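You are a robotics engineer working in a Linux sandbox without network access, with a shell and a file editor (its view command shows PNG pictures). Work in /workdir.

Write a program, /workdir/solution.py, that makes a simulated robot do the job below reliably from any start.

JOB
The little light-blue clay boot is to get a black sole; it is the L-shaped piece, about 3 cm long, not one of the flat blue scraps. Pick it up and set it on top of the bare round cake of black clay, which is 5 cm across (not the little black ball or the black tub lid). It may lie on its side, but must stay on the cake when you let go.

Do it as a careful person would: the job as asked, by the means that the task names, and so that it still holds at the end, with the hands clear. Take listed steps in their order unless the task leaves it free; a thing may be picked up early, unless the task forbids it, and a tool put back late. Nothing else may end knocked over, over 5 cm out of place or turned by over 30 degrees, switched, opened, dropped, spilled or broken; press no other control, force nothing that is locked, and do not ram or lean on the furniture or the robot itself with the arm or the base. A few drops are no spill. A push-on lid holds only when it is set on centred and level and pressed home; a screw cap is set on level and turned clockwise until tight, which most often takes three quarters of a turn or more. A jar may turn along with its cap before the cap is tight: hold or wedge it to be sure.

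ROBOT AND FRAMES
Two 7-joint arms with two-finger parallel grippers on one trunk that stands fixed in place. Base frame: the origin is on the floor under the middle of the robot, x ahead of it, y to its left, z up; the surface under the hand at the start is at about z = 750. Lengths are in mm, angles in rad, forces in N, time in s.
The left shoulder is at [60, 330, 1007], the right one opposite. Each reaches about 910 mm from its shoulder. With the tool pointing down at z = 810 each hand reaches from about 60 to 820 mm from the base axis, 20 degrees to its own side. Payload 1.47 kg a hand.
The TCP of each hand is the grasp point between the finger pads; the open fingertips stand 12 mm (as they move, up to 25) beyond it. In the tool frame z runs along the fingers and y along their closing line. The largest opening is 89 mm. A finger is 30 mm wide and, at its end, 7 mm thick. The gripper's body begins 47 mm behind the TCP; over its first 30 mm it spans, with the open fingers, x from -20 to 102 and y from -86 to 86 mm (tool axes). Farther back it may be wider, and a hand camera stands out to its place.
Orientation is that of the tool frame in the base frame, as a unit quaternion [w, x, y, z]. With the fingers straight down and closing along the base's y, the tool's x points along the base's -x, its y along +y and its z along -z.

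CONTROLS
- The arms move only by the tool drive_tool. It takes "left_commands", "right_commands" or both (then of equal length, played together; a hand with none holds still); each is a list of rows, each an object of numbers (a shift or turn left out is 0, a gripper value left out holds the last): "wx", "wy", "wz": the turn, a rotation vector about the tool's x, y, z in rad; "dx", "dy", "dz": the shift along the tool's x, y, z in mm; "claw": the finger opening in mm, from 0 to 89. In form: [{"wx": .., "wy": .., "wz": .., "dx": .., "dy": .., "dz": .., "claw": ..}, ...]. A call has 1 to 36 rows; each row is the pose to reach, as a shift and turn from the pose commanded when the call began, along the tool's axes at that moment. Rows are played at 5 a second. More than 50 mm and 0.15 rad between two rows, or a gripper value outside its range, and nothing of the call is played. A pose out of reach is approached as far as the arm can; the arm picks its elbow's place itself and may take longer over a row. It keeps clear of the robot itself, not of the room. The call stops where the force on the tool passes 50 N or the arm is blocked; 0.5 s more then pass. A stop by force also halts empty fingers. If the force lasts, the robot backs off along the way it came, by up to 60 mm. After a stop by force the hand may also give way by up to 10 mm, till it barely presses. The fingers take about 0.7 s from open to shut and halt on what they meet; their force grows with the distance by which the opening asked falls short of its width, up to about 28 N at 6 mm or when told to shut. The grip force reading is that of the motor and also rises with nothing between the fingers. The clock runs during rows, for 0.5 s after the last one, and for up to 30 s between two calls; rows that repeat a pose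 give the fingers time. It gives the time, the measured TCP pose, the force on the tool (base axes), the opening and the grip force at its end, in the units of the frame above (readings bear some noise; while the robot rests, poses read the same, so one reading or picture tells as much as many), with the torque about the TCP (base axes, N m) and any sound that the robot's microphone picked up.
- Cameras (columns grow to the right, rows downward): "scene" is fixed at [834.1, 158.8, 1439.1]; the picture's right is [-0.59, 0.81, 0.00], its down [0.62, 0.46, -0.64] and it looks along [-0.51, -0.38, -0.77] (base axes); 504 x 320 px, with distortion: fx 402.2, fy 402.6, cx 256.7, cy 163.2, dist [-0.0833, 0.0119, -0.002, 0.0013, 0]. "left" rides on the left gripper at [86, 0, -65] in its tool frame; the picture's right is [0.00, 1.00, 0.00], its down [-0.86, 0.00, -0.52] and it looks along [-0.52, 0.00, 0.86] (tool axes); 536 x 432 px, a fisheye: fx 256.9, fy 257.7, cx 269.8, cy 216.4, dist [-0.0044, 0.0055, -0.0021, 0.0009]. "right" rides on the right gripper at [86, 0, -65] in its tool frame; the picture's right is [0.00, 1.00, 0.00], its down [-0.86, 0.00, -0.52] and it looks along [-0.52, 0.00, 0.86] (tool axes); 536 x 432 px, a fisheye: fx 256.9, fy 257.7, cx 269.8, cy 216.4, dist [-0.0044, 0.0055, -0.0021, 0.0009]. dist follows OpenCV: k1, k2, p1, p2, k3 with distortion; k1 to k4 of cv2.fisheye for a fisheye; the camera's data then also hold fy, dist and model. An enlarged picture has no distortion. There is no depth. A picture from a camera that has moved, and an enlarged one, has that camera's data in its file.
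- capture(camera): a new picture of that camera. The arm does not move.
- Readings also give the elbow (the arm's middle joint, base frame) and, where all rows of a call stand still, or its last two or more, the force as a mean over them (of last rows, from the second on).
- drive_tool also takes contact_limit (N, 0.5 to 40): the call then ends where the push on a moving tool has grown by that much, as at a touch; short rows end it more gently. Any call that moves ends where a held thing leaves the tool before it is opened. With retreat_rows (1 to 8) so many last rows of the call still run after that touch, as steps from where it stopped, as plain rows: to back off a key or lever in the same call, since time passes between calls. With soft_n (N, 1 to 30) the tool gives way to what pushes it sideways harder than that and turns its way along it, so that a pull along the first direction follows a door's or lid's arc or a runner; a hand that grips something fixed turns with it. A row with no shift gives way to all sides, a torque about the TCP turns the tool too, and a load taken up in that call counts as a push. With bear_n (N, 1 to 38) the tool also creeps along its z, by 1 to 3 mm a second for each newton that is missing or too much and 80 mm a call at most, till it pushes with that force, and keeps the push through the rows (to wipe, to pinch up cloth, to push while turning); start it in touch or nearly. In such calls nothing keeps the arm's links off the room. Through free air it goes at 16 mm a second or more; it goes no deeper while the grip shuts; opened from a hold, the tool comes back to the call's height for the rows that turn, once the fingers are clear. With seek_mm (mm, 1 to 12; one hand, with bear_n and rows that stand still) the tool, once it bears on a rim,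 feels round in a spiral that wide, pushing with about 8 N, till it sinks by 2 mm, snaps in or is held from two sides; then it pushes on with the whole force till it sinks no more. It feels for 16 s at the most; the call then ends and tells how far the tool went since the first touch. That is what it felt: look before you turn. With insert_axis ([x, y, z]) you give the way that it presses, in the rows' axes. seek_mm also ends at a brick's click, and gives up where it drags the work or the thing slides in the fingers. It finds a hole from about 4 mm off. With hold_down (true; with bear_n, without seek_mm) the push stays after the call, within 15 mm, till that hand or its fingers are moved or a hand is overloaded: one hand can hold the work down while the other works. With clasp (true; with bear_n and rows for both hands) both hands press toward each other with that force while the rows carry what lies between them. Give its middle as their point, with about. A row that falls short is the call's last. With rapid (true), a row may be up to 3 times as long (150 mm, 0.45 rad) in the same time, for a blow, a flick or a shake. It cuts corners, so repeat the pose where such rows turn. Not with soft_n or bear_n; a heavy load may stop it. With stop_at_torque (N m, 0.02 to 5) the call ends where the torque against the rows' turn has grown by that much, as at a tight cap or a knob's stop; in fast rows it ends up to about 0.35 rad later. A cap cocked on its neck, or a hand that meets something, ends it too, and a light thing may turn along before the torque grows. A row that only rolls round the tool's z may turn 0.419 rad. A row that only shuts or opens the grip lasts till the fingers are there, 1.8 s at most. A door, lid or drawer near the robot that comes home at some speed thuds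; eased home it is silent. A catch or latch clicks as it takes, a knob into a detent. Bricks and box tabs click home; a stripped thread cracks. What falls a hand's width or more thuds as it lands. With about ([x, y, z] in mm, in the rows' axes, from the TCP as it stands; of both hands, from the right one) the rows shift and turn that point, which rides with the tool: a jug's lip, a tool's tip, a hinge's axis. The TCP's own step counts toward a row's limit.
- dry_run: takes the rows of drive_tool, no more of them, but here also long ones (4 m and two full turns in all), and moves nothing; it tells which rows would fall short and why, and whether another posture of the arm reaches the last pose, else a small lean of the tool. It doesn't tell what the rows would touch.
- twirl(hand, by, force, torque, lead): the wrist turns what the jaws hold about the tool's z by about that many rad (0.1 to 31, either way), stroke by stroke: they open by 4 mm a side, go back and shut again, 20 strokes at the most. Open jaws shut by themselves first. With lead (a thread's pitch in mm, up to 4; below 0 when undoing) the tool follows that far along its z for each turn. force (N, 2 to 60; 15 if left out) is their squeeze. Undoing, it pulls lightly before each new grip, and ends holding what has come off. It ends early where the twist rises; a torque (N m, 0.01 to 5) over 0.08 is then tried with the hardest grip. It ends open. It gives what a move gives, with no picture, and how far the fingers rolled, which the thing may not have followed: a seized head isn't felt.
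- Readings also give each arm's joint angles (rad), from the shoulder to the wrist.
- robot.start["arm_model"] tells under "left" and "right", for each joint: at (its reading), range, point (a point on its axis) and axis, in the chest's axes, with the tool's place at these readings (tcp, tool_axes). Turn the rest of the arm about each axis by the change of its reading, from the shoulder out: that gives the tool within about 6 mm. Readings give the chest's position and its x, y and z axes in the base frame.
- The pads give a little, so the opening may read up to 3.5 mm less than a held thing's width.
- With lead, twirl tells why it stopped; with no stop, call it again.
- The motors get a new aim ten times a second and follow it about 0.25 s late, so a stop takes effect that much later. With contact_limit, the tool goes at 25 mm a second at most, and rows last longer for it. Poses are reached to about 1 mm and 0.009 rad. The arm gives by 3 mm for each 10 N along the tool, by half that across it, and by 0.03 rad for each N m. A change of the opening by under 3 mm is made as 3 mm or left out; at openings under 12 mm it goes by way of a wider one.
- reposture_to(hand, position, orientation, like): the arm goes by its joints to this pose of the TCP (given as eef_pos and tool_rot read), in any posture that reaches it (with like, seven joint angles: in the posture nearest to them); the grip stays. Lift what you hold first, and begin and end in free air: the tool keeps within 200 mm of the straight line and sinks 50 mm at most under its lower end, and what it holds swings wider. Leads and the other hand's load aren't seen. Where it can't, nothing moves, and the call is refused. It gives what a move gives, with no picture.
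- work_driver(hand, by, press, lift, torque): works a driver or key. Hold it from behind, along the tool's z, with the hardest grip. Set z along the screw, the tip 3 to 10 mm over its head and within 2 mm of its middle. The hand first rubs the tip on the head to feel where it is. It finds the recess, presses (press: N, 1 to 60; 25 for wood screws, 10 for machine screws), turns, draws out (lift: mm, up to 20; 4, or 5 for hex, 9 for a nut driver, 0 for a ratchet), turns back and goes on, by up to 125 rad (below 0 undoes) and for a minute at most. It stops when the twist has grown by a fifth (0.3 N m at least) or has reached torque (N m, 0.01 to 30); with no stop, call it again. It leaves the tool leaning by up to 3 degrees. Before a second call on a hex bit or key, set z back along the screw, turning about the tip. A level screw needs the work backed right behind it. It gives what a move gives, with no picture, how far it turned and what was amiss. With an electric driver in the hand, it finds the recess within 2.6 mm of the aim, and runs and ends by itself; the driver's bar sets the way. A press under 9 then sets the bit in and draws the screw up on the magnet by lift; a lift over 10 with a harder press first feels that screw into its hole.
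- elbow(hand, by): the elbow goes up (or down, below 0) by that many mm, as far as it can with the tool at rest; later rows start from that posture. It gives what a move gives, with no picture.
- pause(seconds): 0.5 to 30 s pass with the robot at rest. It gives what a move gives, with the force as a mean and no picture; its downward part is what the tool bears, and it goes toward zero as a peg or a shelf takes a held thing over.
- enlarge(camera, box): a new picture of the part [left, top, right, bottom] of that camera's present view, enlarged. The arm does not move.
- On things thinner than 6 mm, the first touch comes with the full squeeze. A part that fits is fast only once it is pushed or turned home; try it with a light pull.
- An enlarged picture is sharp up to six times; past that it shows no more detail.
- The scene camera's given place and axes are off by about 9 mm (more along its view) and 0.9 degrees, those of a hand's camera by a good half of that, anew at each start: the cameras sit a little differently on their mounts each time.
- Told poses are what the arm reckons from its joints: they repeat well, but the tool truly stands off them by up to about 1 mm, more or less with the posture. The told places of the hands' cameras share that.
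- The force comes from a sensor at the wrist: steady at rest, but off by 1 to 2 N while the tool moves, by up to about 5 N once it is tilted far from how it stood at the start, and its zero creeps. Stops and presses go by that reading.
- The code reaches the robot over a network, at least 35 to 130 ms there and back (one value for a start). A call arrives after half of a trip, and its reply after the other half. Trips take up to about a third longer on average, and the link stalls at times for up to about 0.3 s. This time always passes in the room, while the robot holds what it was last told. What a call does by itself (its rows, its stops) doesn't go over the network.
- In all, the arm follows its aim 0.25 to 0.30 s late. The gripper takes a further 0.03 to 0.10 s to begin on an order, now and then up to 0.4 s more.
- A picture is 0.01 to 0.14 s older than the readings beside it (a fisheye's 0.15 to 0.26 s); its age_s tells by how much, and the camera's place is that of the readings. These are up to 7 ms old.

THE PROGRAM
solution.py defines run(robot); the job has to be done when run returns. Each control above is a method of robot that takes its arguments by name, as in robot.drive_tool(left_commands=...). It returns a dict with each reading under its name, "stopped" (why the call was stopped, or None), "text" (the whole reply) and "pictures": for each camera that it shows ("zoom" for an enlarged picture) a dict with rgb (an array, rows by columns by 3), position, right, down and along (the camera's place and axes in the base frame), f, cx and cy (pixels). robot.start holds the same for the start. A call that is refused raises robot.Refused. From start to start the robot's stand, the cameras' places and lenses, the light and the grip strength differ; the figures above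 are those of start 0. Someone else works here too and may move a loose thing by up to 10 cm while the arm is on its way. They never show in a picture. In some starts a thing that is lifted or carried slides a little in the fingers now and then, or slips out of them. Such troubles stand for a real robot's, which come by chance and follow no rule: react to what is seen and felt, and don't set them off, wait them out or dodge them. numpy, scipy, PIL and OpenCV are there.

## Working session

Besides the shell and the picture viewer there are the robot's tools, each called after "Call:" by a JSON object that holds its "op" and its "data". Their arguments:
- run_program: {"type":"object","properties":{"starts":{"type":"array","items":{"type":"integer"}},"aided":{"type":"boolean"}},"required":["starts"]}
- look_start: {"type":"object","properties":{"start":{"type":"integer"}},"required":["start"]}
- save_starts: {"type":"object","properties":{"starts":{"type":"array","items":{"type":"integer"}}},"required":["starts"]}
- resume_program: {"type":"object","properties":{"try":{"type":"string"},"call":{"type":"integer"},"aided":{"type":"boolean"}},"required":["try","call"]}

Start 0 reads:
clock: 0.0
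left_eef_pos: [454.6, 86.2, 990.1]
left_tool_rot: [0.0, 0.001, 1.0, 0.0]
left_contact_force: [0.0, 0.0, 0.0]
left_wrist_torque: [0.0, 0.0, 0.0]
left_opening: 88.7
left_gripper_force: 0.1
left_joint angles: [0.492, -0.035, 0.059, 2.012, 0.002, 1.162, -2.59]
left_elbow: [96.0, 306.9, 1302.2]
right_eef_pos: [444.8, -321.2, 1000.7]
right_tool_rot: [0.0, 0.0, 1.0, 0.0]
right_contact_force: [0.0, 0.0, 0.0]
right_wrist_torque: [0.0, 0.0, 0.0]
right_opening: 88.7
right_gripper_force: 0.1
right_joint angles: [1.225, -0.627, -0.976, 2.225, -0.524, 1.337, -2.658]
right_elbow: [50.8, -484.0, 1262.1]
chest position: [0.1, -0.0, 1007.2]
chest axes: [[1.0, -0.0002, 0.0], [0.0002, 1.0, 0.0], [0.0, 0.0, 1.0]]
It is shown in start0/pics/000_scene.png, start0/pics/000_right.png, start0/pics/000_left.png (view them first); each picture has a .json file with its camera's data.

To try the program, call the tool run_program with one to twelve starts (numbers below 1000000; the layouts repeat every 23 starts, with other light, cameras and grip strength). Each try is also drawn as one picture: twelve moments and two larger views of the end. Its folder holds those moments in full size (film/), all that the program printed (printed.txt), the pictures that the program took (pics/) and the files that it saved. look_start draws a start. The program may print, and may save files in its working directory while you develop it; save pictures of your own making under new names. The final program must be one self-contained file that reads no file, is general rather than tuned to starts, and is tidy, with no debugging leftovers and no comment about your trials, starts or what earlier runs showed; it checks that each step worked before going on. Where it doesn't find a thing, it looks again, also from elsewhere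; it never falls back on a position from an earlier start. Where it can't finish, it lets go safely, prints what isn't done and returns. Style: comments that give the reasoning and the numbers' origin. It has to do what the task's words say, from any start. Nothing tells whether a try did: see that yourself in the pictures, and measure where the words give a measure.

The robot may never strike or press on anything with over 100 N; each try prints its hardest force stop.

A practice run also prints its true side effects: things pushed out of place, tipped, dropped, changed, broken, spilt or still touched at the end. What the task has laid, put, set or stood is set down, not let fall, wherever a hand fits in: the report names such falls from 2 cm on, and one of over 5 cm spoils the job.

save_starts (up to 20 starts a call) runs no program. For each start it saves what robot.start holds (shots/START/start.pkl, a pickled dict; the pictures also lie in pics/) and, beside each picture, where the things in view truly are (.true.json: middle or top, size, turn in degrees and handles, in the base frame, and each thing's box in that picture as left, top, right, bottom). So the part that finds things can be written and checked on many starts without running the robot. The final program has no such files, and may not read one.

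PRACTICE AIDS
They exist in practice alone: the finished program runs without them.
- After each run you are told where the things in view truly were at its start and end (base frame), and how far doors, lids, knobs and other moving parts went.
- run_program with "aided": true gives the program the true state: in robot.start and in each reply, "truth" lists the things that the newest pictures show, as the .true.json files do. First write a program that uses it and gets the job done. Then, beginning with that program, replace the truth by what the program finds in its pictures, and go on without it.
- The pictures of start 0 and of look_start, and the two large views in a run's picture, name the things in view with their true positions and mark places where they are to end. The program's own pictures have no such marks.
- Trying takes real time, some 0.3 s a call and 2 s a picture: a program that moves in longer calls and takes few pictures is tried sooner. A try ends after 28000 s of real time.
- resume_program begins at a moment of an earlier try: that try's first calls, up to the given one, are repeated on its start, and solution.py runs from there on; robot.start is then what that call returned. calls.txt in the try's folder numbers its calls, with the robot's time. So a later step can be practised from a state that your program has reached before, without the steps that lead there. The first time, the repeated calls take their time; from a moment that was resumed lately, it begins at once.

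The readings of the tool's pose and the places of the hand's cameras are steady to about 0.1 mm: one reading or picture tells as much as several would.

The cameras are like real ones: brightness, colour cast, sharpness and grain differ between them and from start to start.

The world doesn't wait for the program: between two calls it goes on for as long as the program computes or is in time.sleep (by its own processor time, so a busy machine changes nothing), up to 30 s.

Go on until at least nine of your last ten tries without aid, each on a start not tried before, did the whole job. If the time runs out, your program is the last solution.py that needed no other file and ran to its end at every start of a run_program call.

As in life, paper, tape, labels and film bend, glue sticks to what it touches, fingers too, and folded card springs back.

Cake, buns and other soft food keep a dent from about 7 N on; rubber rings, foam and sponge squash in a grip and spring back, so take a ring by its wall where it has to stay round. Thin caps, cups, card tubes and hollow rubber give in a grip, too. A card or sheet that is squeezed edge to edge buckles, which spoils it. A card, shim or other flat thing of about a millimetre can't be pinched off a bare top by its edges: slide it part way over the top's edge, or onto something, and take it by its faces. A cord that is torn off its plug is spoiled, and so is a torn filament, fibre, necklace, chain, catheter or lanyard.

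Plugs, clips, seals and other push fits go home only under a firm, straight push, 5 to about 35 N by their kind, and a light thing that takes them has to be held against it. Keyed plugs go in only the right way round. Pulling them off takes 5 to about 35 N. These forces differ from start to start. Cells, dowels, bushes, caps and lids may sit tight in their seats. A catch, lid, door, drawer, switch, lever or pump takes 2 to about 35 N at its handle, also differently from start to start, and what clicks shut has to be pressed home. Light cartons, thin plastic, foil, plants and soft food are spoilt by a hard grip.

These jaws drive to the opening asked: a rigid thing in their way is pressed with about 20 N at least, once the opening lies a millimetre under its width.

```bash
cd /workdir; ls -laR . | head -50; cat start0/pics/*.json; nproc; python3 -c "import cv2,scipy,numpy;print(cv2.__version__,scipy.__version__,numpy.__version__)"
```

```text
.:
total 16
drwxr-xr-x  4 agent agent 4096 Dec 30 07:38 .
drwxr-xr-x 22 root  root  4096 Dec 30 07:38 ..
drwxr-xr-x  2 agent agent 4096 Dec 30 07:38 pics
drwxr-xr-x  3 agent agent 4096 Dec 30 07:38 start0

./pics:
total 8
drwxr-xr-x 2 agent agent 4096 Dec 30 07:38 .
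drwxr-xr-x 4 agent agent 4096 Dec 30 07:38 ..

./start0:
total 12
drwxr-xr-x 3 agent agent 4096 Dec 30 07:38 .
drwxr-xr-x 4 agent agent 4096 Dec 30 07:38 ..
drwxr-xr-x 2 agent agent 4096 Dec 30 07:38 pics

./start0/pics:
total 972
drwxr-xr-x 2 agent agent   4096 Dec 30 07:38 .
drwxr-xr-x 3 agent agent   4096 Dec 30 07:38 ..
-rw-r--r-- 1 agent agent    270 Jan  1  1970 000_left.json
-rw-r--r-- 1 agent agent 333530 Jan  1  1970 000_left.png
-rw-r--r-- 1 agent agent    270 Jan  1  1970 000_right.json
-rw-r--r-- 1 agent agent 374808 Jan  1  1970 000_right.png
-rw-r--r-- 1 agent agent    274 Jan  1  1970 000_scene.json
-rw-r--r-- 1 agent agent 261074 Jan  1  1970 000_scene.png
{"position": [368.6, 87.1, 1054.3], "right": [0.0011, 1.0, 0.0003], "down": [0.8558, -0.0011, 0.5173], "along": [0.5173, -0.0004, -0.8558], "f": 256.9, "cx": 269.8, "cy": 216.4, "fy": 257.7, "dist": [-0.0044, 0.0055, -0.0021, 0.0009], "model": "fisheye", "age_s": 0.167}{"position": [358.6, -320.6, 1066.3], "right": [0.0004, 1.0, 0.0001], "down": [0.856, -0.0004, 0.5169], "along": [0.5169, -0.0001, -0.856], "f": 256.9, "cx": 269.8, "cy": 216.4, "fy": 257.7, "dist": [-0.0044, 0.0055, -0.0021, 0.0009], "model": "fisheye", "age_s": 0.242}{"position": [834.1, 158.8, 1439.1], "right": [-0.5918, 0.8061, 0.0], "down": [0.6204, 0.4555, -0.6384], "along": [-0.5146, -0.3778, -0.7697], "f": 402.2, "cx": 256.7, "cy": 163.2, "fy": 402.6, "dist": [-0.0833, 0.0119, -0.002, 0.0013, 0], "model": "radial", "age_s": 0.032}2
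4.12.0 1.16.1 2.3.5
```

View /workdir/start0/pics/000_scene.png

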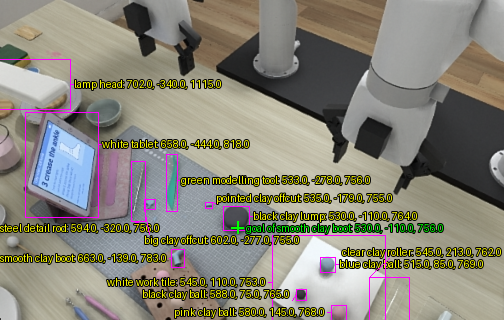

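View /workdir/start0/pics/000_right.png

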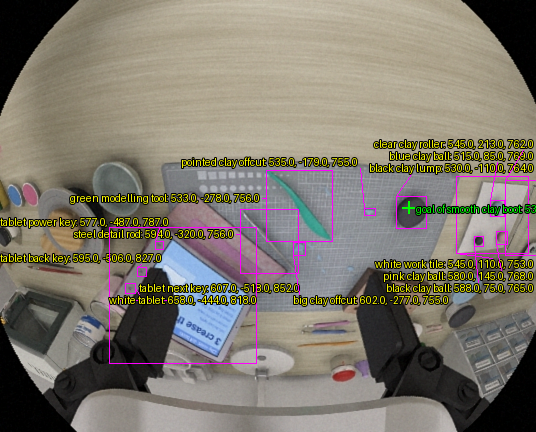

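View /workdir/start0/pics/000_left.png

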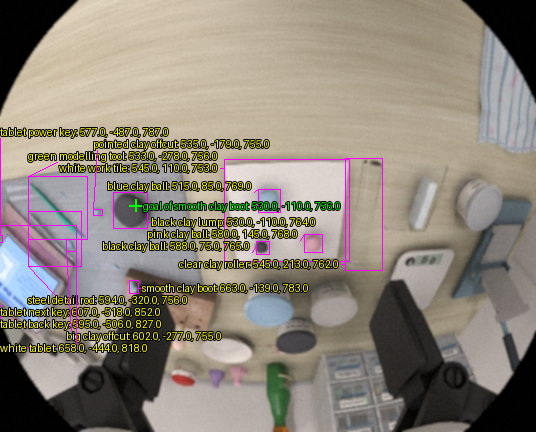

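Call:
{"op": "save_starts", "data": {"starts": [0,1,2,3,4,5,6,7,8,9,10,11,12,13,14,15,16,17,18,19]}}

```text
shots/0: start.pkl, pics/000_scene.true.json, pics/000_right.true.json, pics/000_left.true.json
shots/1: start.pkl, pics/000_scene.true.json, pics/000_right.true.json, pics/000_left.true.json
shots/2: start.pkl, pics/000_scene.true.json, pics/000_right.true.json, pics/000_left.true.json
shots/3: start.pkl, pics/000_scene.true.json, pics/000_right.true.json, pics/000_left.true.json
shots/4: start.pkl, pics/000_scene.true.json, pics/000_right.true.json, pics/000_left.true.json
shots/5: start.pkl, pics/000_scene.true.json, pics/000_right.true.json, pics/000_left.true.json
shots/6: start.pkl, pics/000_scene.true.json, pics/000_right.true.json, pics/000_left.true.json
shots/7: start.pkl, pics/000_scene.true.json, pics/000_right.true.json, pics/000_left.true.json
shots/8: start.pkl, pics/000_scene.true.json, pics/000_right.true.json, pics/000_left.true.json
shots/9: start.pkl, pics/000_scene.true.json, pics/000_right.true.json, pics/000_left.true.json
shots/10: start.pkl, pics/000_scene.true.json, pics/000_right.true.json, pics/000_left.true.json
shots/11: start.pkl, pics/000_scene.true.json, pics/000_right.true.json, pics/000_left.true.json
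shots/12: start.pkl, pics/000_scene.true.json, pics/000_right.true.json, pics/000_left.true.json
shots/13: start.pkl, pics/000_scene.true.json, pics/000_right.true.json, pics/000_left.true.json
shots/14: start.pkl, pics/000_scene.true.json, pics/000_right.true.json, pics/000_left.true.json
shots/15: start.pkl, pics/000_scene.true.json, pics/000_right.true.json, pics/000_left.true.json
shots/16: start.pkl, pics/000_scene.true.json, pics/000_right.true.json, pics/000_left.true.json
shots/17: start.pkl, pics/000_scene.true.json, pics/000_right.true.json, pics/000_left.true.json
shots/18: start.pkl, pics/000_scene.true.json, pics/000_right.true.json, pics/000_left.true.json
shots/19: start.pkl, pics/000_scene.true.json, pics/000_right.true.json, pics/000_left.true.json
```

```bash
cd /workdir; ls -R shots | head -40; cat shots/0/pics/*scene*.true.json
```

```text
shots:
0
1
10
11
12
13
14
15
16
17
18
19
2
3
4
5
6
7
8
9

shots/0:
pics
start.pkl

shots/0/pics:
000_left.json
000_left.png
000_left.true.json
000_right.json
000_right.png
000_right.true.json
000_scene.json
000_scene.png
000_scene.true.json

shots/1:
pics
start.pkl
{"time_s": 0.0, "things": [{"name": "smooth clay boot", "centre": [663.0, -139.0, 783.0], "corners": [[676.0, -135.0, 783.0], [651.0, -136.0, 783.0], [649.0, -138.0, 784.0], [670.0, -147.0, 785.0]], "top_z": 789.0, "box": [171, 249, 184, 267]}, {"name": "black clay lump", "centre": [530.0, -110.0, 764.0], "corners": [[555.0, -117.0, 764.0], [538.0, -85.0, 764.0], [506.0, -103.0, 764.0], [524.0, -134.0, 764.0]], "top_z": 775.0, "box": [223, 206, 249, 230]}, {"name": "blue clay ball", "centre": [515.0, 85.0, 769.0], "corners": [[526.0, 79.0, 766.0], [521.0, 97.0, 768.0], [503.0, 91.0, 766.0], [508.0, 73.0, 767.0]], "top_z": 781.0, "box": [320, 257, 335, 272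]}, {"name": "white work tile", "centre": [545.0, 110.0, 753.0], "size": [150.0, 150.0, 7.0], "yaw": -88.0, "tilt": 0, "foot_top_z": [750.0, 757.0], "box": [272, 235, 385, 332]}, {"name": "pink clay ball", "centre": [580.0, 145.0, 768.0], "corners": [[590.0, 137.0, 768.0], [587.0, 155.0, 768.0], [569.0, 150.0, 766.0], [575.0, 134.0, 765.0]], "top_z": 779.0, "box": [331, 305, 346, 321]}, {"name": "black clay ball", "centre": [588.0, 75.0, 765.0], "corners": [[595.0, 70.0, 765.0], [592.0, 83.0, 763.0], [580.0, 76.0, 765.0], [584.0, 67.0, 763.0]], "top_z": 773.0, "box": [296, 289, 306, 300]}, {"name": "green modelling tool", "centre": [533.0, -278.0, 756.0], "size": [150.0, 18.0, 6.0], "yaw": 37.0, "tilt": 0, "foot_top_z": [753.0, 759.0], "box": [166, 154, 177, 211]}, {"name": "clear clay roller", "centre": [545.0, 213.0, 762.0], "size": [25.0, 160.0, 25.0], "yaw": -89.0, "tilt": 9, "foot_top_z": [748.0, 777.0], "box": [369, 277, 409, 331]}, {"name": "steel detail rod", "centre": [594.0, -320.0, 756.0], "size": [148.0, 7.0, 7.0], "yaw": 36.0, "tilt": 1, "foot_top_z": [751.0, 762.0], "box": [131, 161, 145, 221]}, {"name": "lamp head", "centre": [702.0, -340.0, 1115.0], "handles": [[703.0, -437.0, 1089.0]], "moves": "turns", "axis": [1.0, 0.0, 0.0], "pivot": [703.0, -340.0, 1115.0], "now": 15.0, "shut_open": [0.0, 30.0], "box": [-3, 59, 70, 109]}, {"name": "tablet next key", "centre": [607.0, -518.0, 852.0], "handles": [[606.0, -517.0, 853.0]], "moves": "slides", "axis": [0.58, -0.61, -0.54], "now": -0.0, "shut_open": [0.0, 1.0]}, {"name": "tablet back key", "centre": [595.0, -506.0, 827.0], "handles": [[595.0, -505.0, 828.0]], "moves": "slides", "axis": [0.58, -0.61, -0.54], "now": -0.0, "shut_open": [0.0, 1.0]}, {"name": "big clay offcut", "centre": [602.0, -277.0, 755.0],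 "corners": [[612.0, -272.0, 754.0], [597.0, -270.0, 754.0], [593.0, -280.0, 754.0], [610.0, -287.0, 753.0]], "top_z": 757.0, "box": [144, 199, 155, 209]}, {"name": "pointed clay offcut", "centre": [535.0, -179.0, 755.0], "corners": [[541.0, -178.0, 754.0], [535.0, -171.0, 756.0], [531.0, -180.0, 755.0], [532.0, -185.0, 755.0]], "top_z": 758.0, "box": [205, 202, 212, 208]}, {"name": "tablet power key", "centre": [577.0, -487.0, 787.0], "handles": [[577.0, -487.0, 787.0]], "moves": "slides", "axis": [0.58, -0.61, -0.54], "now": -0.0, "shut_open": [0.0, 1.0]}, {"name": "white tablet", "centre": [658.0, -444.0, 818.0], "size": [200.0, 135.0, 7.0], "yaw": -136.0, "tilt": 57, "foot_top_z": [760.0, 877.0], "box": [25, 112, 98, 217]}]}
```

Call:
{"op": "save_starts", "data": {"starts": [20,21,22,23,24,25,26,27,28,29,30,31,32,33,34,35,36,37,38,39]}}

```text
shots/20: start.pkl, pics/000_scene.true.json, pics/000_right.true.json, pics/000_left.true.json
shots/21: start.pkl, pics/000_scene.true.json, pics/000_right.true.json, pics/000_left.true.json
shots/22: start.pkl, pics/000_scene.true.json, pics/000_right.true.json, pics/000_left.true.json
shots/23: start.pkl, pics/000_scene.true.json, pics/000_right.true.json, pics/000_left.true.json
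shots/24: start.pkl, pics/000_scene.true.json, pics/000_right.true.json, pics/000_left.true.json
shots/25: start.pkl, pics/000_scene.true.json, pics/000_right.true.json, pics/000_left.true.json
shots/26: start.pkl, pics/000_scene.true.json, pics/000_right.true.json, pics/000_left.true.json
shots/27: start.pkl, pics/000_scene.true.json, pics/000_right.true.json, pics/000_left.true.json
shots/28: start.pkl, pics/000_scene.true.json, pics/000_right.true.json, pics/000_left.true.json
shots/29: start.pkl, pics/000_scene.true.json, pics/000_right.true.json, pics/000_left.true.json
shots/30: start.pkl, pics/000_scene.true.json, pics/000_right.true.json, pics/000_left.true.json
shots/31: start.pkl, pics/000_scene.true.json, pics/000_right.true.json, pics/000_left.true.json
shots/32: start.pkl, pics/000_scene.true.json, pics/000_right.true.json, pics/000_left.true.json
shots/33: start.pkl, pics/000_scene.true.json, pics/000_right.true.json, pics/000_left.true.json
shots/34: start.pkl, pics/000_scene.true.json, pics/000_right.true.json, pics/000_left.true.json
shots/35: start.pkl, pics/000_scene.true.json, pics/000_right.true.json, pics/000_left.true.json
shots/36: start.pkl, pics/000_scene.true.json, pics/000_right.true.json, pics/000_left.true.json
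shots/37: start.pkl, pics/000_scene.true.json, pics/000_right.true.json, pics/000_left.true.json
shots/38: start.pkl, pics/000_scene.true.json, pics/000_right.true.json, pics/000_left.true.json
shots/39: start.pkl, pics/000_scene.true.json, pics/000_right.true.json, pics/000_left.true.json
```

```bash
cd /workdir; cat > summ.py <<'E'
import json,pickle,sys,os
for s in sorted(int(x) for x in os.listdir('shots')):
    T={}
    vis={}
    for c in ['scene','left','right']:
        for t in json.load(open(f'shots/{s}/pics/000_{c}.true.json'))['things']:
            T[t['name']]=t
            vis.setdefault(t['name'],[]).append(c[0])
    st=pickle.load(open(f'shots/{s}/start.pkl','rb'))
    b=[n for n in T if 'boot' in n]
    print(s,[(n,T[n]['centre'],T[n].get('top_z'),''.join(vis[n])) for n in T if 'boot' in n or 'lump' in n], st['left_eef_pos'],st['right_eef_pos'], st['pictures']['scene']['position'])
print(st.keys())
print({k:v for k,v in st.items() if k not in('pictures',)})
print({k:v for k,v in st['pictures']['left'].items() if k!='rgb'})
E
python3 summ.py
```

```text
0 [('smooth clay boot', [663.0, -139.0, 783.0], 789.0, 'slr'), ('black clay lump', [530.0, -110.0, 764.0], 775.0, 'slr')] [454.6, 86.2, 990.1] [444.8, -321.2, 1000.7] [ 834.1  158.8 1439.1]
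1 [('smooth clay boot', [663.0, -239.0, 783.0], 789.0, 'slr'), ('black clay lump', [530.0, -210.0, 764.0], 775.0, 'slr')] [459.6, 53.1, 968.2] [423.3, -405.4, 1066.2] [ -38.6 -458.7 1323.3]
2 [('smooth clay boot', [663.0, -189.0, 783.0], 789.0, 'slr'), ('black clay lump', [530.0, -160.0, 764.0], 775.0, 'slr')] [505.1, 85.0, 1057.0] [509.6, -414.7, 998.5] [  44.  -591.2 1313.3]
3 [('smooth clay boot', [663.0, -139.0, 783.0], 789.0, 'slr'), ('black clay lump', [530.0, -110.0, 764.0], 775.0, 'slr')] [452.2, 98.7, 1028.1] [445.3, -366.1, 981.0] [ 826.7  346.6 1277.6]
4 [('smooth clay boot', [663.0, -239.0, 783.0], 789.0, 'slr'), ('black clay lump', [530.0, -210.0, 764.0], 775.0, 'slr')] [461.3, 21.9, 974.0] [455.1, -377.5, 1071.9] [ 899.1   68.  1412.2]
5 [('smooth clay boot', [663.0, -189.0, 783.0], 789.0, 'slr'), ('black clay lump', [530.0, -160.0, 764.0], 775.0, 'slr')] [458.7, 64.0, 979.6] [404.1, -276.7, 1074.7] [ 888.6  -20.6 1479.9]
6 [('smooth clay boot', [663.0, -139.0, 783.0], 789.0, 'slr'), ('black clay lump', [530.0, -110.0, 764.0], 775.0, 'slr')] [457.6, 65.6, 976.0] [429.7, -359.4, 965.3] [ 931.1 -285.8 1415.8]
7 [('smooth clay boot', [663.0, -239.0, 783.0], 789.0, 'slr'), ('black clay lump', [530.0, -210.0, 764.0], 775.0, 'slr')] [538.7, 24.1, 1027.2] [460.2, -443.2, 969.5] [ 906.5   79.6 1387.4]
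8 [('smooth clay boot', [663.0, -189.0, 783.0], 789.0, 'slr'), ('black clay lump', [530.0, -160.0, 764.0], 775.0, 'slr')] [462.3, 27.5, 968.1] [491.0, -361.5, 1004.6] [ 924.6 -464.8 1347.6]
9 [('smooth clay boot', [663.0, -139.0, 783.0], 789.0, 'slr'), ('black clay lump', [530.0, -110.0, 764.0], 775.0, 'slr')] [457.8, 68.1, 970.4] [447.1, -292.6, 1008.6] [ 846.4  346.4 1274.5]
10 [('smooth clay boot', [663.0, -239.0, 783.0], 789.0, 'slr'), ('black clay lump', [530.0, -210.0, 764.0], 775.0, 'slr')] [459.0, 61.3, 993.4] [428.1, -476.4, 1013.6] [ 683.   211.7 1479.7]
11 [('smooth clay boot', [663.0, -189.0, 783.0], 789.0, 'slr'), ('black clay lump', [530.0, -160.0, 764.0], 775.0, 'slr')] [453.2, 92.9, 1027.2] [396.3, -303.1, 1074.8] [ 951.9 -450.7 1302.3]
12 [('smooth clay boot', [663.0, -239.0, 783.0], 789.0, 'slr'), ('black clay lump', [530.0, -210.0, 764.0], 775.0, 'slr')] [506.8, 24.8, 1038.4] [401.8, -351.7, 1044.4] [ 962.4  -90.4 1415.5]
13 [('smooth clay boot', [663.0, -189.0, 783.0], 789.0, 'slr'), ('black clay lump', [530.0, -160.0, 764.0], 775.0, 'slr')] [390.5, 27.1, 1062.4] [473.6, -379.7, 1022.4] [ 859.  -311.6 1492. ]
14 [('smooth clay boot', [663.0, -239.0, 783.0], 789.0, 'slr'), ('black clay lump', [530.0, -210.0, 764.0], 775.0, 'slr')] [390.5, 25.2, 1074.7] [493.9, -434.9, 1067.1] [ 920.5 -525.3 1404.6]
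15 [('smooth clay boot', [663.0, -189.0, 783.0], 789.0, 'slr'), ('black clay lump', [530.0, -160.0, 764.0], 775.0, 'slr')] [387.6, 52.6, 1056.8] [308.5, -241.1, 968.8] [ 799.   263.5 1434.1]
16 [('smooth clay boot', [663.0, -239.0, 783.0], 789.0, 'slr'), ('black clay lump', [530.0, -210.0, 764.0], 775.0, 'slr')] [525.3, 30.5, 1062.2] [430.8, -490.5, 1060.2] [ -18.7 -626.4 1292.2]
17 [('smooth clay boot', [663.0, -189.0, 783.0], 789.0, 'slr'), ('black clay lump', [530.0, -160.0, 764.0], 775.0, 'slr')] [506.0, 79.7, 982.5] [443.2, -426.6, 1019.9] [ 651.5 -662.2 1408.5]
18 [('smooth clay boot', [663.0, -239.0, 783.0], 789.0, 'slr'), ('black clay lump', [530.0, -210.0, 764.0], 775.0, 'slr')] [461.4, 38.6, 1016.9] [446.7, -364.9, 1050.0] [ 794.2   86.8 1488.4]
19 [('smooth clay boot', [663.0, -189.0, 783.0], 789.0, 'slr'), ('black clay lump', [530.0, -160.0, 764.0], 775.0, 'slr')] [459.8, 53.5, 1010.9] [427.5, -372.6, 1018.3] [ 948.   -86.3 1416.2]
20 [('smooth clay boot', [663.0, -189.0, 783.0], 789.0, 'slr'), ('black clay lump', [530.0, -160.0, 764.0], 775.0, 'slr')] [459.6, 54.9, 1002.2] [430.1, -302.1, 1048.0] [ 796.3 -379.9 1481.8]
21 [('smooth clay boot', [663.0, -189.0, 783.0], 789.0, 'slr'), ('black clay lump', [530.0, -160.0, 764.0], 775.0, 'slr')] [553.6, 93.0, 995.4] [440.0, -297.0, 1034.3] [ 918.4  327.6 1253.1]
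22 [('smooth clay boot', [663.0, -189.0, 783.0], 789.0, 'slr'), ('black clay lump', [530.0, -160.0, 764.0], 775.0, 'slr')] [461.0, 39.5, 976.7] [450.6, -386.9, 1074.5] [  72.9 -511.  1385.1]
23 [('smooth clay boot', [663.0, -139.0, 783.0], 789.0, 'slr'), ('black clay lump', [530.0, -110.0, 764.0], 775.0, 'slr')] [388.0, 46.9, 1058.9] [380.1, -263.5, 1074.3] [ 772.5  357.3 1332.3]
24 [('smooth clay boot', [663.0, -239.0, 783.0], 789.0, 'slr'), ('black clay lump', [530.0, -210.0, 764.0], 775.0, 'slr')] [551.5, -1.7, 964.7] [467.0, -401.9, 1074.7] [ 962.4  105.2 1305.8]
25 [('smooth clay boot', [663.0, -189.0, 783.0], 789.0, 'slr'), ('black clay lump', [530.0, -160.0, 764.0], 775.0, 'slr')] [526.2, 32.8, 993.3] [428.4, -319.1, 1023.9] [ 941.1 -119.2 1430.9]
26 [('smooth clay boot', [663.0, -139.0, 783.0], 789.0, 'slr'), ('black clay lump', [530.0, -110.0, 764.0], 775.0, 'slr')] [452.7, 95.5, 992.8] [429.9, -331.3, 1005.5] [ 873.   208.6 1377.5]
27 [('smooth clay boot', [663.0, -239.0, 783.0], 789.0, 'slr'), ('black clay lump', [530.0, -210.0, 764.0], 775.0, 'slr')] [458.9, 58.5, 1009.2] [409.3, -460.3, 1057.3] [ 907.7 -364.7 1502. ]
28 [('smooth clay boot', [663.0, -189.0, 783.0], 789.0, 'slr'), ('black clay lump', [530.0, -160.0, 764.0], 775.0, 'slr')] [456.9, 73.9, 993.1] [415.0, -336.9, 1061.5] [ 945.1 -510.3 1264.6]
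29 [('smooth clay boot', [663.0, -139.0, 783.0], 789.0, 'slr'), ('black clay lump', [530.0, -110.0, 764.0], 775.0, 'slr')] [385.4, 63.2, 1050.9] [420.9, -331.6, 1026.2] [ 687.3  322.3 1392.9]
30 [('smooth clay boot', [663.0, -239.0, 783.0], 789.0, 'slr'), ('black clay lump', [530.0, -210.0, 764.0], 775.0, 'slr')] [462.3, -1.6, 1016.8] [425.7, -335.0, 1015.0] [ 878.9 -591.4 1297.8]
31 [('smooth clay boot', [663.0, -189.0, 783.0], 789.0, 'slr'), ('black clay lump', [530.0, -160.0, 764.0], 775.0, 'slr')] [389.2, 38.1, 1061.9] [403.6, -352.1, 1032.4] [ 856.5 -832.8 1619. ]
32 [('smooth clay boot', [663.0, -139.0, 783.0], 789.0, 'slr'), ('black clay lump', [530.0, -110.0, 764.0], 775.0, 'slr')] [448.5, 113.7, 975.2] [380.7, -263.3, 1074.7] [ 644.9 -661.4 1257.6]
33 [('smooth clay boot', [663.0, -239.0, 783.0], 789.0, 'slr'), ('black clay lump', [530.0, -210.0, 764.0], 775.0, 'slr')] [537.3, -6.9, 967.2] [429.5, -475.7, 1048.1] [ 904.4  -30.4 1448.7]
34 [('smooth clay boot', [663.0, -189.0, 783.0], 789.0, 'slr'), ('black clay lump', [530.0, -160.0, 764.0], 775.0, 'slr')] [385.5, 64.2, 1063.3] [480.3, -449.4, 995.1] [ 958.5 -162.6 1489.3]
35 [('smooth clay boot', [663.0, -239.0, 783.0], 789.0, 'slr'), ('black clay lump', [530.0, -210.0, 764.0], 775.0, 'slr')] [462.9, 6.0, 976.6] [443.8, -492.5, 1055.9] [ 909.1 -214.1 1503.3]
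36 [('smooth clay boot', [663.0, -189.0, 783.0], 789.0, 'slr'), ('black clay lump', [530.0, -160.0, 764.0], 775.0, 'slr')] [459.3, 57.6, 1004.5] [414.8, -385.9, 1075.0] [ 115.1 -670.1 1270.9]
37 [('smooth clay boot', [663.0, -239.0, 783.0], 789.0, 'slr'), ('black clay lump', [530.0, -210.0, 764.0], 775.0, 'slr')] [460.3, 47.5, 974.3] [458.6, -447.3, 1008.7] [  16.4 -573.7 1291.8]
38 [('smooth clay boot', [663.0, -189.0, 783.0], 789.0, 'slr'), ('black clay lump', [530.0, -160.0, 764.0], 775.0, 'slr')] [461.2, 38.7, 968.9] [466.1, -316.0, 1023.7] [ 737.3  367.1 1311.9]
39 [('smooth clay boot', [663.0, -239.0, 783.0], 789.0, 'slr'), ('black clay lump', [530.0, -210.0, 764.0], 775.0, 'slr')] [518.2, -19.1, 986.3] [416.7, -393.8, 1025.3] [ 940.4 -352.3 1407.4]
dict_keys(['stopped', 'text', 'clock', 'left_eef_pos', 'left_tool_rot', 'left_contact_force', 'left_wrist_torque', 'left_opening', 'left_gripper_force', 'left_joint angles', 'left_elbow', 'right_eef_pos', 'right_tool_rot', 'right_contact_force', 'right_wrist_torque', 'right_opening', 'right_gripper_force', 'right_joint angles', 'right_elbow', 'chest position', 'chest axes', 'pictures', 'arm_model'])
{'stopped': None, 'text': 'clock: 0.0\nleft_eef_pos: [518.2, -19.1, 986.3]\nleft_tool_rot: [0.0, 0.0, 1.0, 0.0]\nleft_contact_force: [0.0, 0.0, 0.0]\nleft_wrist_torque: [0.0, 0.0, 0.0]\nleft_opening: 88.9\nleft_gripper_force: 0.2\nleft_joint angles: [0.36, 0.372, 0.358, 1.527, -0.134, 1.269, -2.405]\nleft_elbow: [196.0, 258.9, 1262.1]\nright_eef_pos: [416.7, -393.8, 1025.3]\nright_tool_rot: [0.0, 0.0, 1.0, 0.0]\nright_contact_force: [0.0, 0.0, 0.0]\nright_wrist_torque: [0.0, 0.0, 0.0]\nright_opening: 88.9\nright_gripper_force: 0.1\nright_joint angles: [-1.018, -0.534, 0.681, 2.248, 0.335, 1.337, 2.651]\nright_elbow: [28.1, -215.9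, 1280.1]\nchest position: [0.1, 0.0, 1007.0]\nchest axes: [[1.0, 0.0, 0.0], [0.0, 1.0, 0.0], [0.0, 0.0, 1.0]]', 'clock': 0.0, 'left_eef_pos': [518.2, -19.1, 986.3], 'left_tool_rot': [0.0, 0.0, 1.0, 0.0], 'left_contact_force': [0.0, 0.0, 0.0], 'left_wrist_torque': [0.0, 0.0, 0.0], 'left_opening': 88.9, 'left_gripper_force': 0.2, 'left_joint angles': [0.36, 0.372, 0.358, 1.527, -0.134, 1.269, -2.405], 'left_elbow': [196.0, 258.9, 1262.1], 'right_eef_pos': [416.7, -393.8, 1025.3], 'right_tool_rot': [0.0, 0.0, 1.0, 0.0], 'right_contact_force': [0.0, 0.0, 0.0], 'right_wrist_torque': [0.0, 0.0, 0.0], 'right_opening': 88.9, 'right_gripper_force': 0.1, 'right_joint angles': [-1.018, -0.534, 0.681, 2.248, 0.335, 1.337, 2.651], 'right_elbow': [28.1, -215.9, 1280.1], 'chest position': [0.1, 0.0, 1007.0], 'chest axes': [[1.0, 0.0, 0.0], [0.0, 1.0, 0.0], [0.0, 0.0, 1.0]], 'arm_model': {'left': {'at': [0.36041, 0.37158, 0.35849, 1.52681, -0.13369, 1.26798, -2.40471], 'range': [[-3.05433, 3.05433], [-2.02458, 2.05949], [-3.05433, 3.05433], [-0.05236, 3.15905], [-3.05433, 3.05433], [-1.65806, 3.10669], [-3.05433, 3.05433]], 'point': [[60.0, 330.0, 0.0], [60.0, 330.0, 0.0], [159.5, 292.5, 273.0], [195.9, 259.1, 255.2], [462.0, 31.8, 226.2], [462.0, 31.8, 226.2], [518.2, -19.2, 129.2]], 'axis': [[0.0, 0.0, -1.0], [0.3526, 0.9358, 0.0], [-0.3397, 0.128, -0.9318], [0.6362, 0.7609, -0.1274], [-0.707, 0.6411, 0.2986], [0.6717, 0.7408, -0.0002], [0.0005, -0.0002, 1.0]], 'slides': [False, False, False, False, False, False, False], 'tcp': [518.2, -19.2, -20.6], 'tool_axes': [[-1.0, -0.0003, 0.0005], [-0.0003, 1.0, 0.0002], [-0.0005, 0.0002, -1.0]]}, 'right': {'at': [-1.01788, -0.53372, 0.68015, 2.24781, 0.33545, 1.33692, 2.65168], 'range': [[-3.05433, 3.05433], [-2.02458, 2.05949], [-3.05433, 3.05433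], [-0.05236, 3.15905], [-3.05433, 3.05433], [-1.65806, 3.10669], [-3.05433, 3.05433]], 'point': [[60.0, -330.0, 0.0], [60.0, -330.0, 0.0], [-18.3, -203.1, 252.2], [28.3, -215.7, 273.0], [349.2, -357.9, 265.1], [349.2, -357.9, 265.1], [416.4, -393.7, 168.2]], 'axis': [[0.0, 0.0, 1.0], [0.851, 0.5252, 0.0], [-0.2672, 0.433, 0.8609], [0.3772, 0.8691, -0.32], [0.8586, -0.4577, -0.231], [0.4705, 0.8824, 0.0003], [0.0009, -0.0002, -1.0]], 'slides': [False, False, False, False, False, False, False], 'tcp': [416.5, -393.7, 18.4], 'tool_axes': [[-1.0, 0.0, -0.0009], [0.0, 1.0, -0.0002], [0.0009, -0.0002, -1.0]]}}}
{'position': array([ 432.6,  -19.1, 1050.7]), 'right': array([ 1.e-03,  1.e+00, -7.e-04]), 'down': array([ 8.555e-01, -4.000e-04,  5.178e-01]), 'along': array([ 0.5178, -0.0012, -0.8555]), 'f': 256.9, 'cx': 269.8, 'cy': 216.4, 'fy': 257.7, 'dist': array([-0.0044,  0.0055, -0.0021,  0.0009]), 'model': 'fisheye', 'age_s': 0.22}
```

```bash
cd /workdir; cat > mont.py <<'E'
import sys,cv2,numpy as np
def mont(ims,cols):
    h=max(i.shape[0] for i in ims);w=max(i.shape[1] for i in ims)
    rows=(len(ims)+cols-1)//cols
    M=np.zeros((rows*h,cols*w,3),np.uint8)
    for k,i in enumerate(ims):
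        M[k//cols*h:k//cols*h+i.shape[0],k%cols*w:k%cols*w+i.shape[1]]=i
    return M
if __name__=='__main__':
    out=sys.argv[1];cols=int(sys.argv[2])
    cv2.imwrite(out,mont([cv2.imread(f) for f in sys.argv[3:]],cols))
E
mkdir -p v; python3 mont.py v/a.png 3 $(for i in 0 1 2 3 4 5 6 7 8 9 10 11; do echo shots/$i/pics/000_scene.png; done); python3 mont.py v/b.png 3 $(for i in 0 1 2 3 4 5 6 7 8; do echo shots/$i/pics/000_right.png; done)
```

```text
(no output)
```

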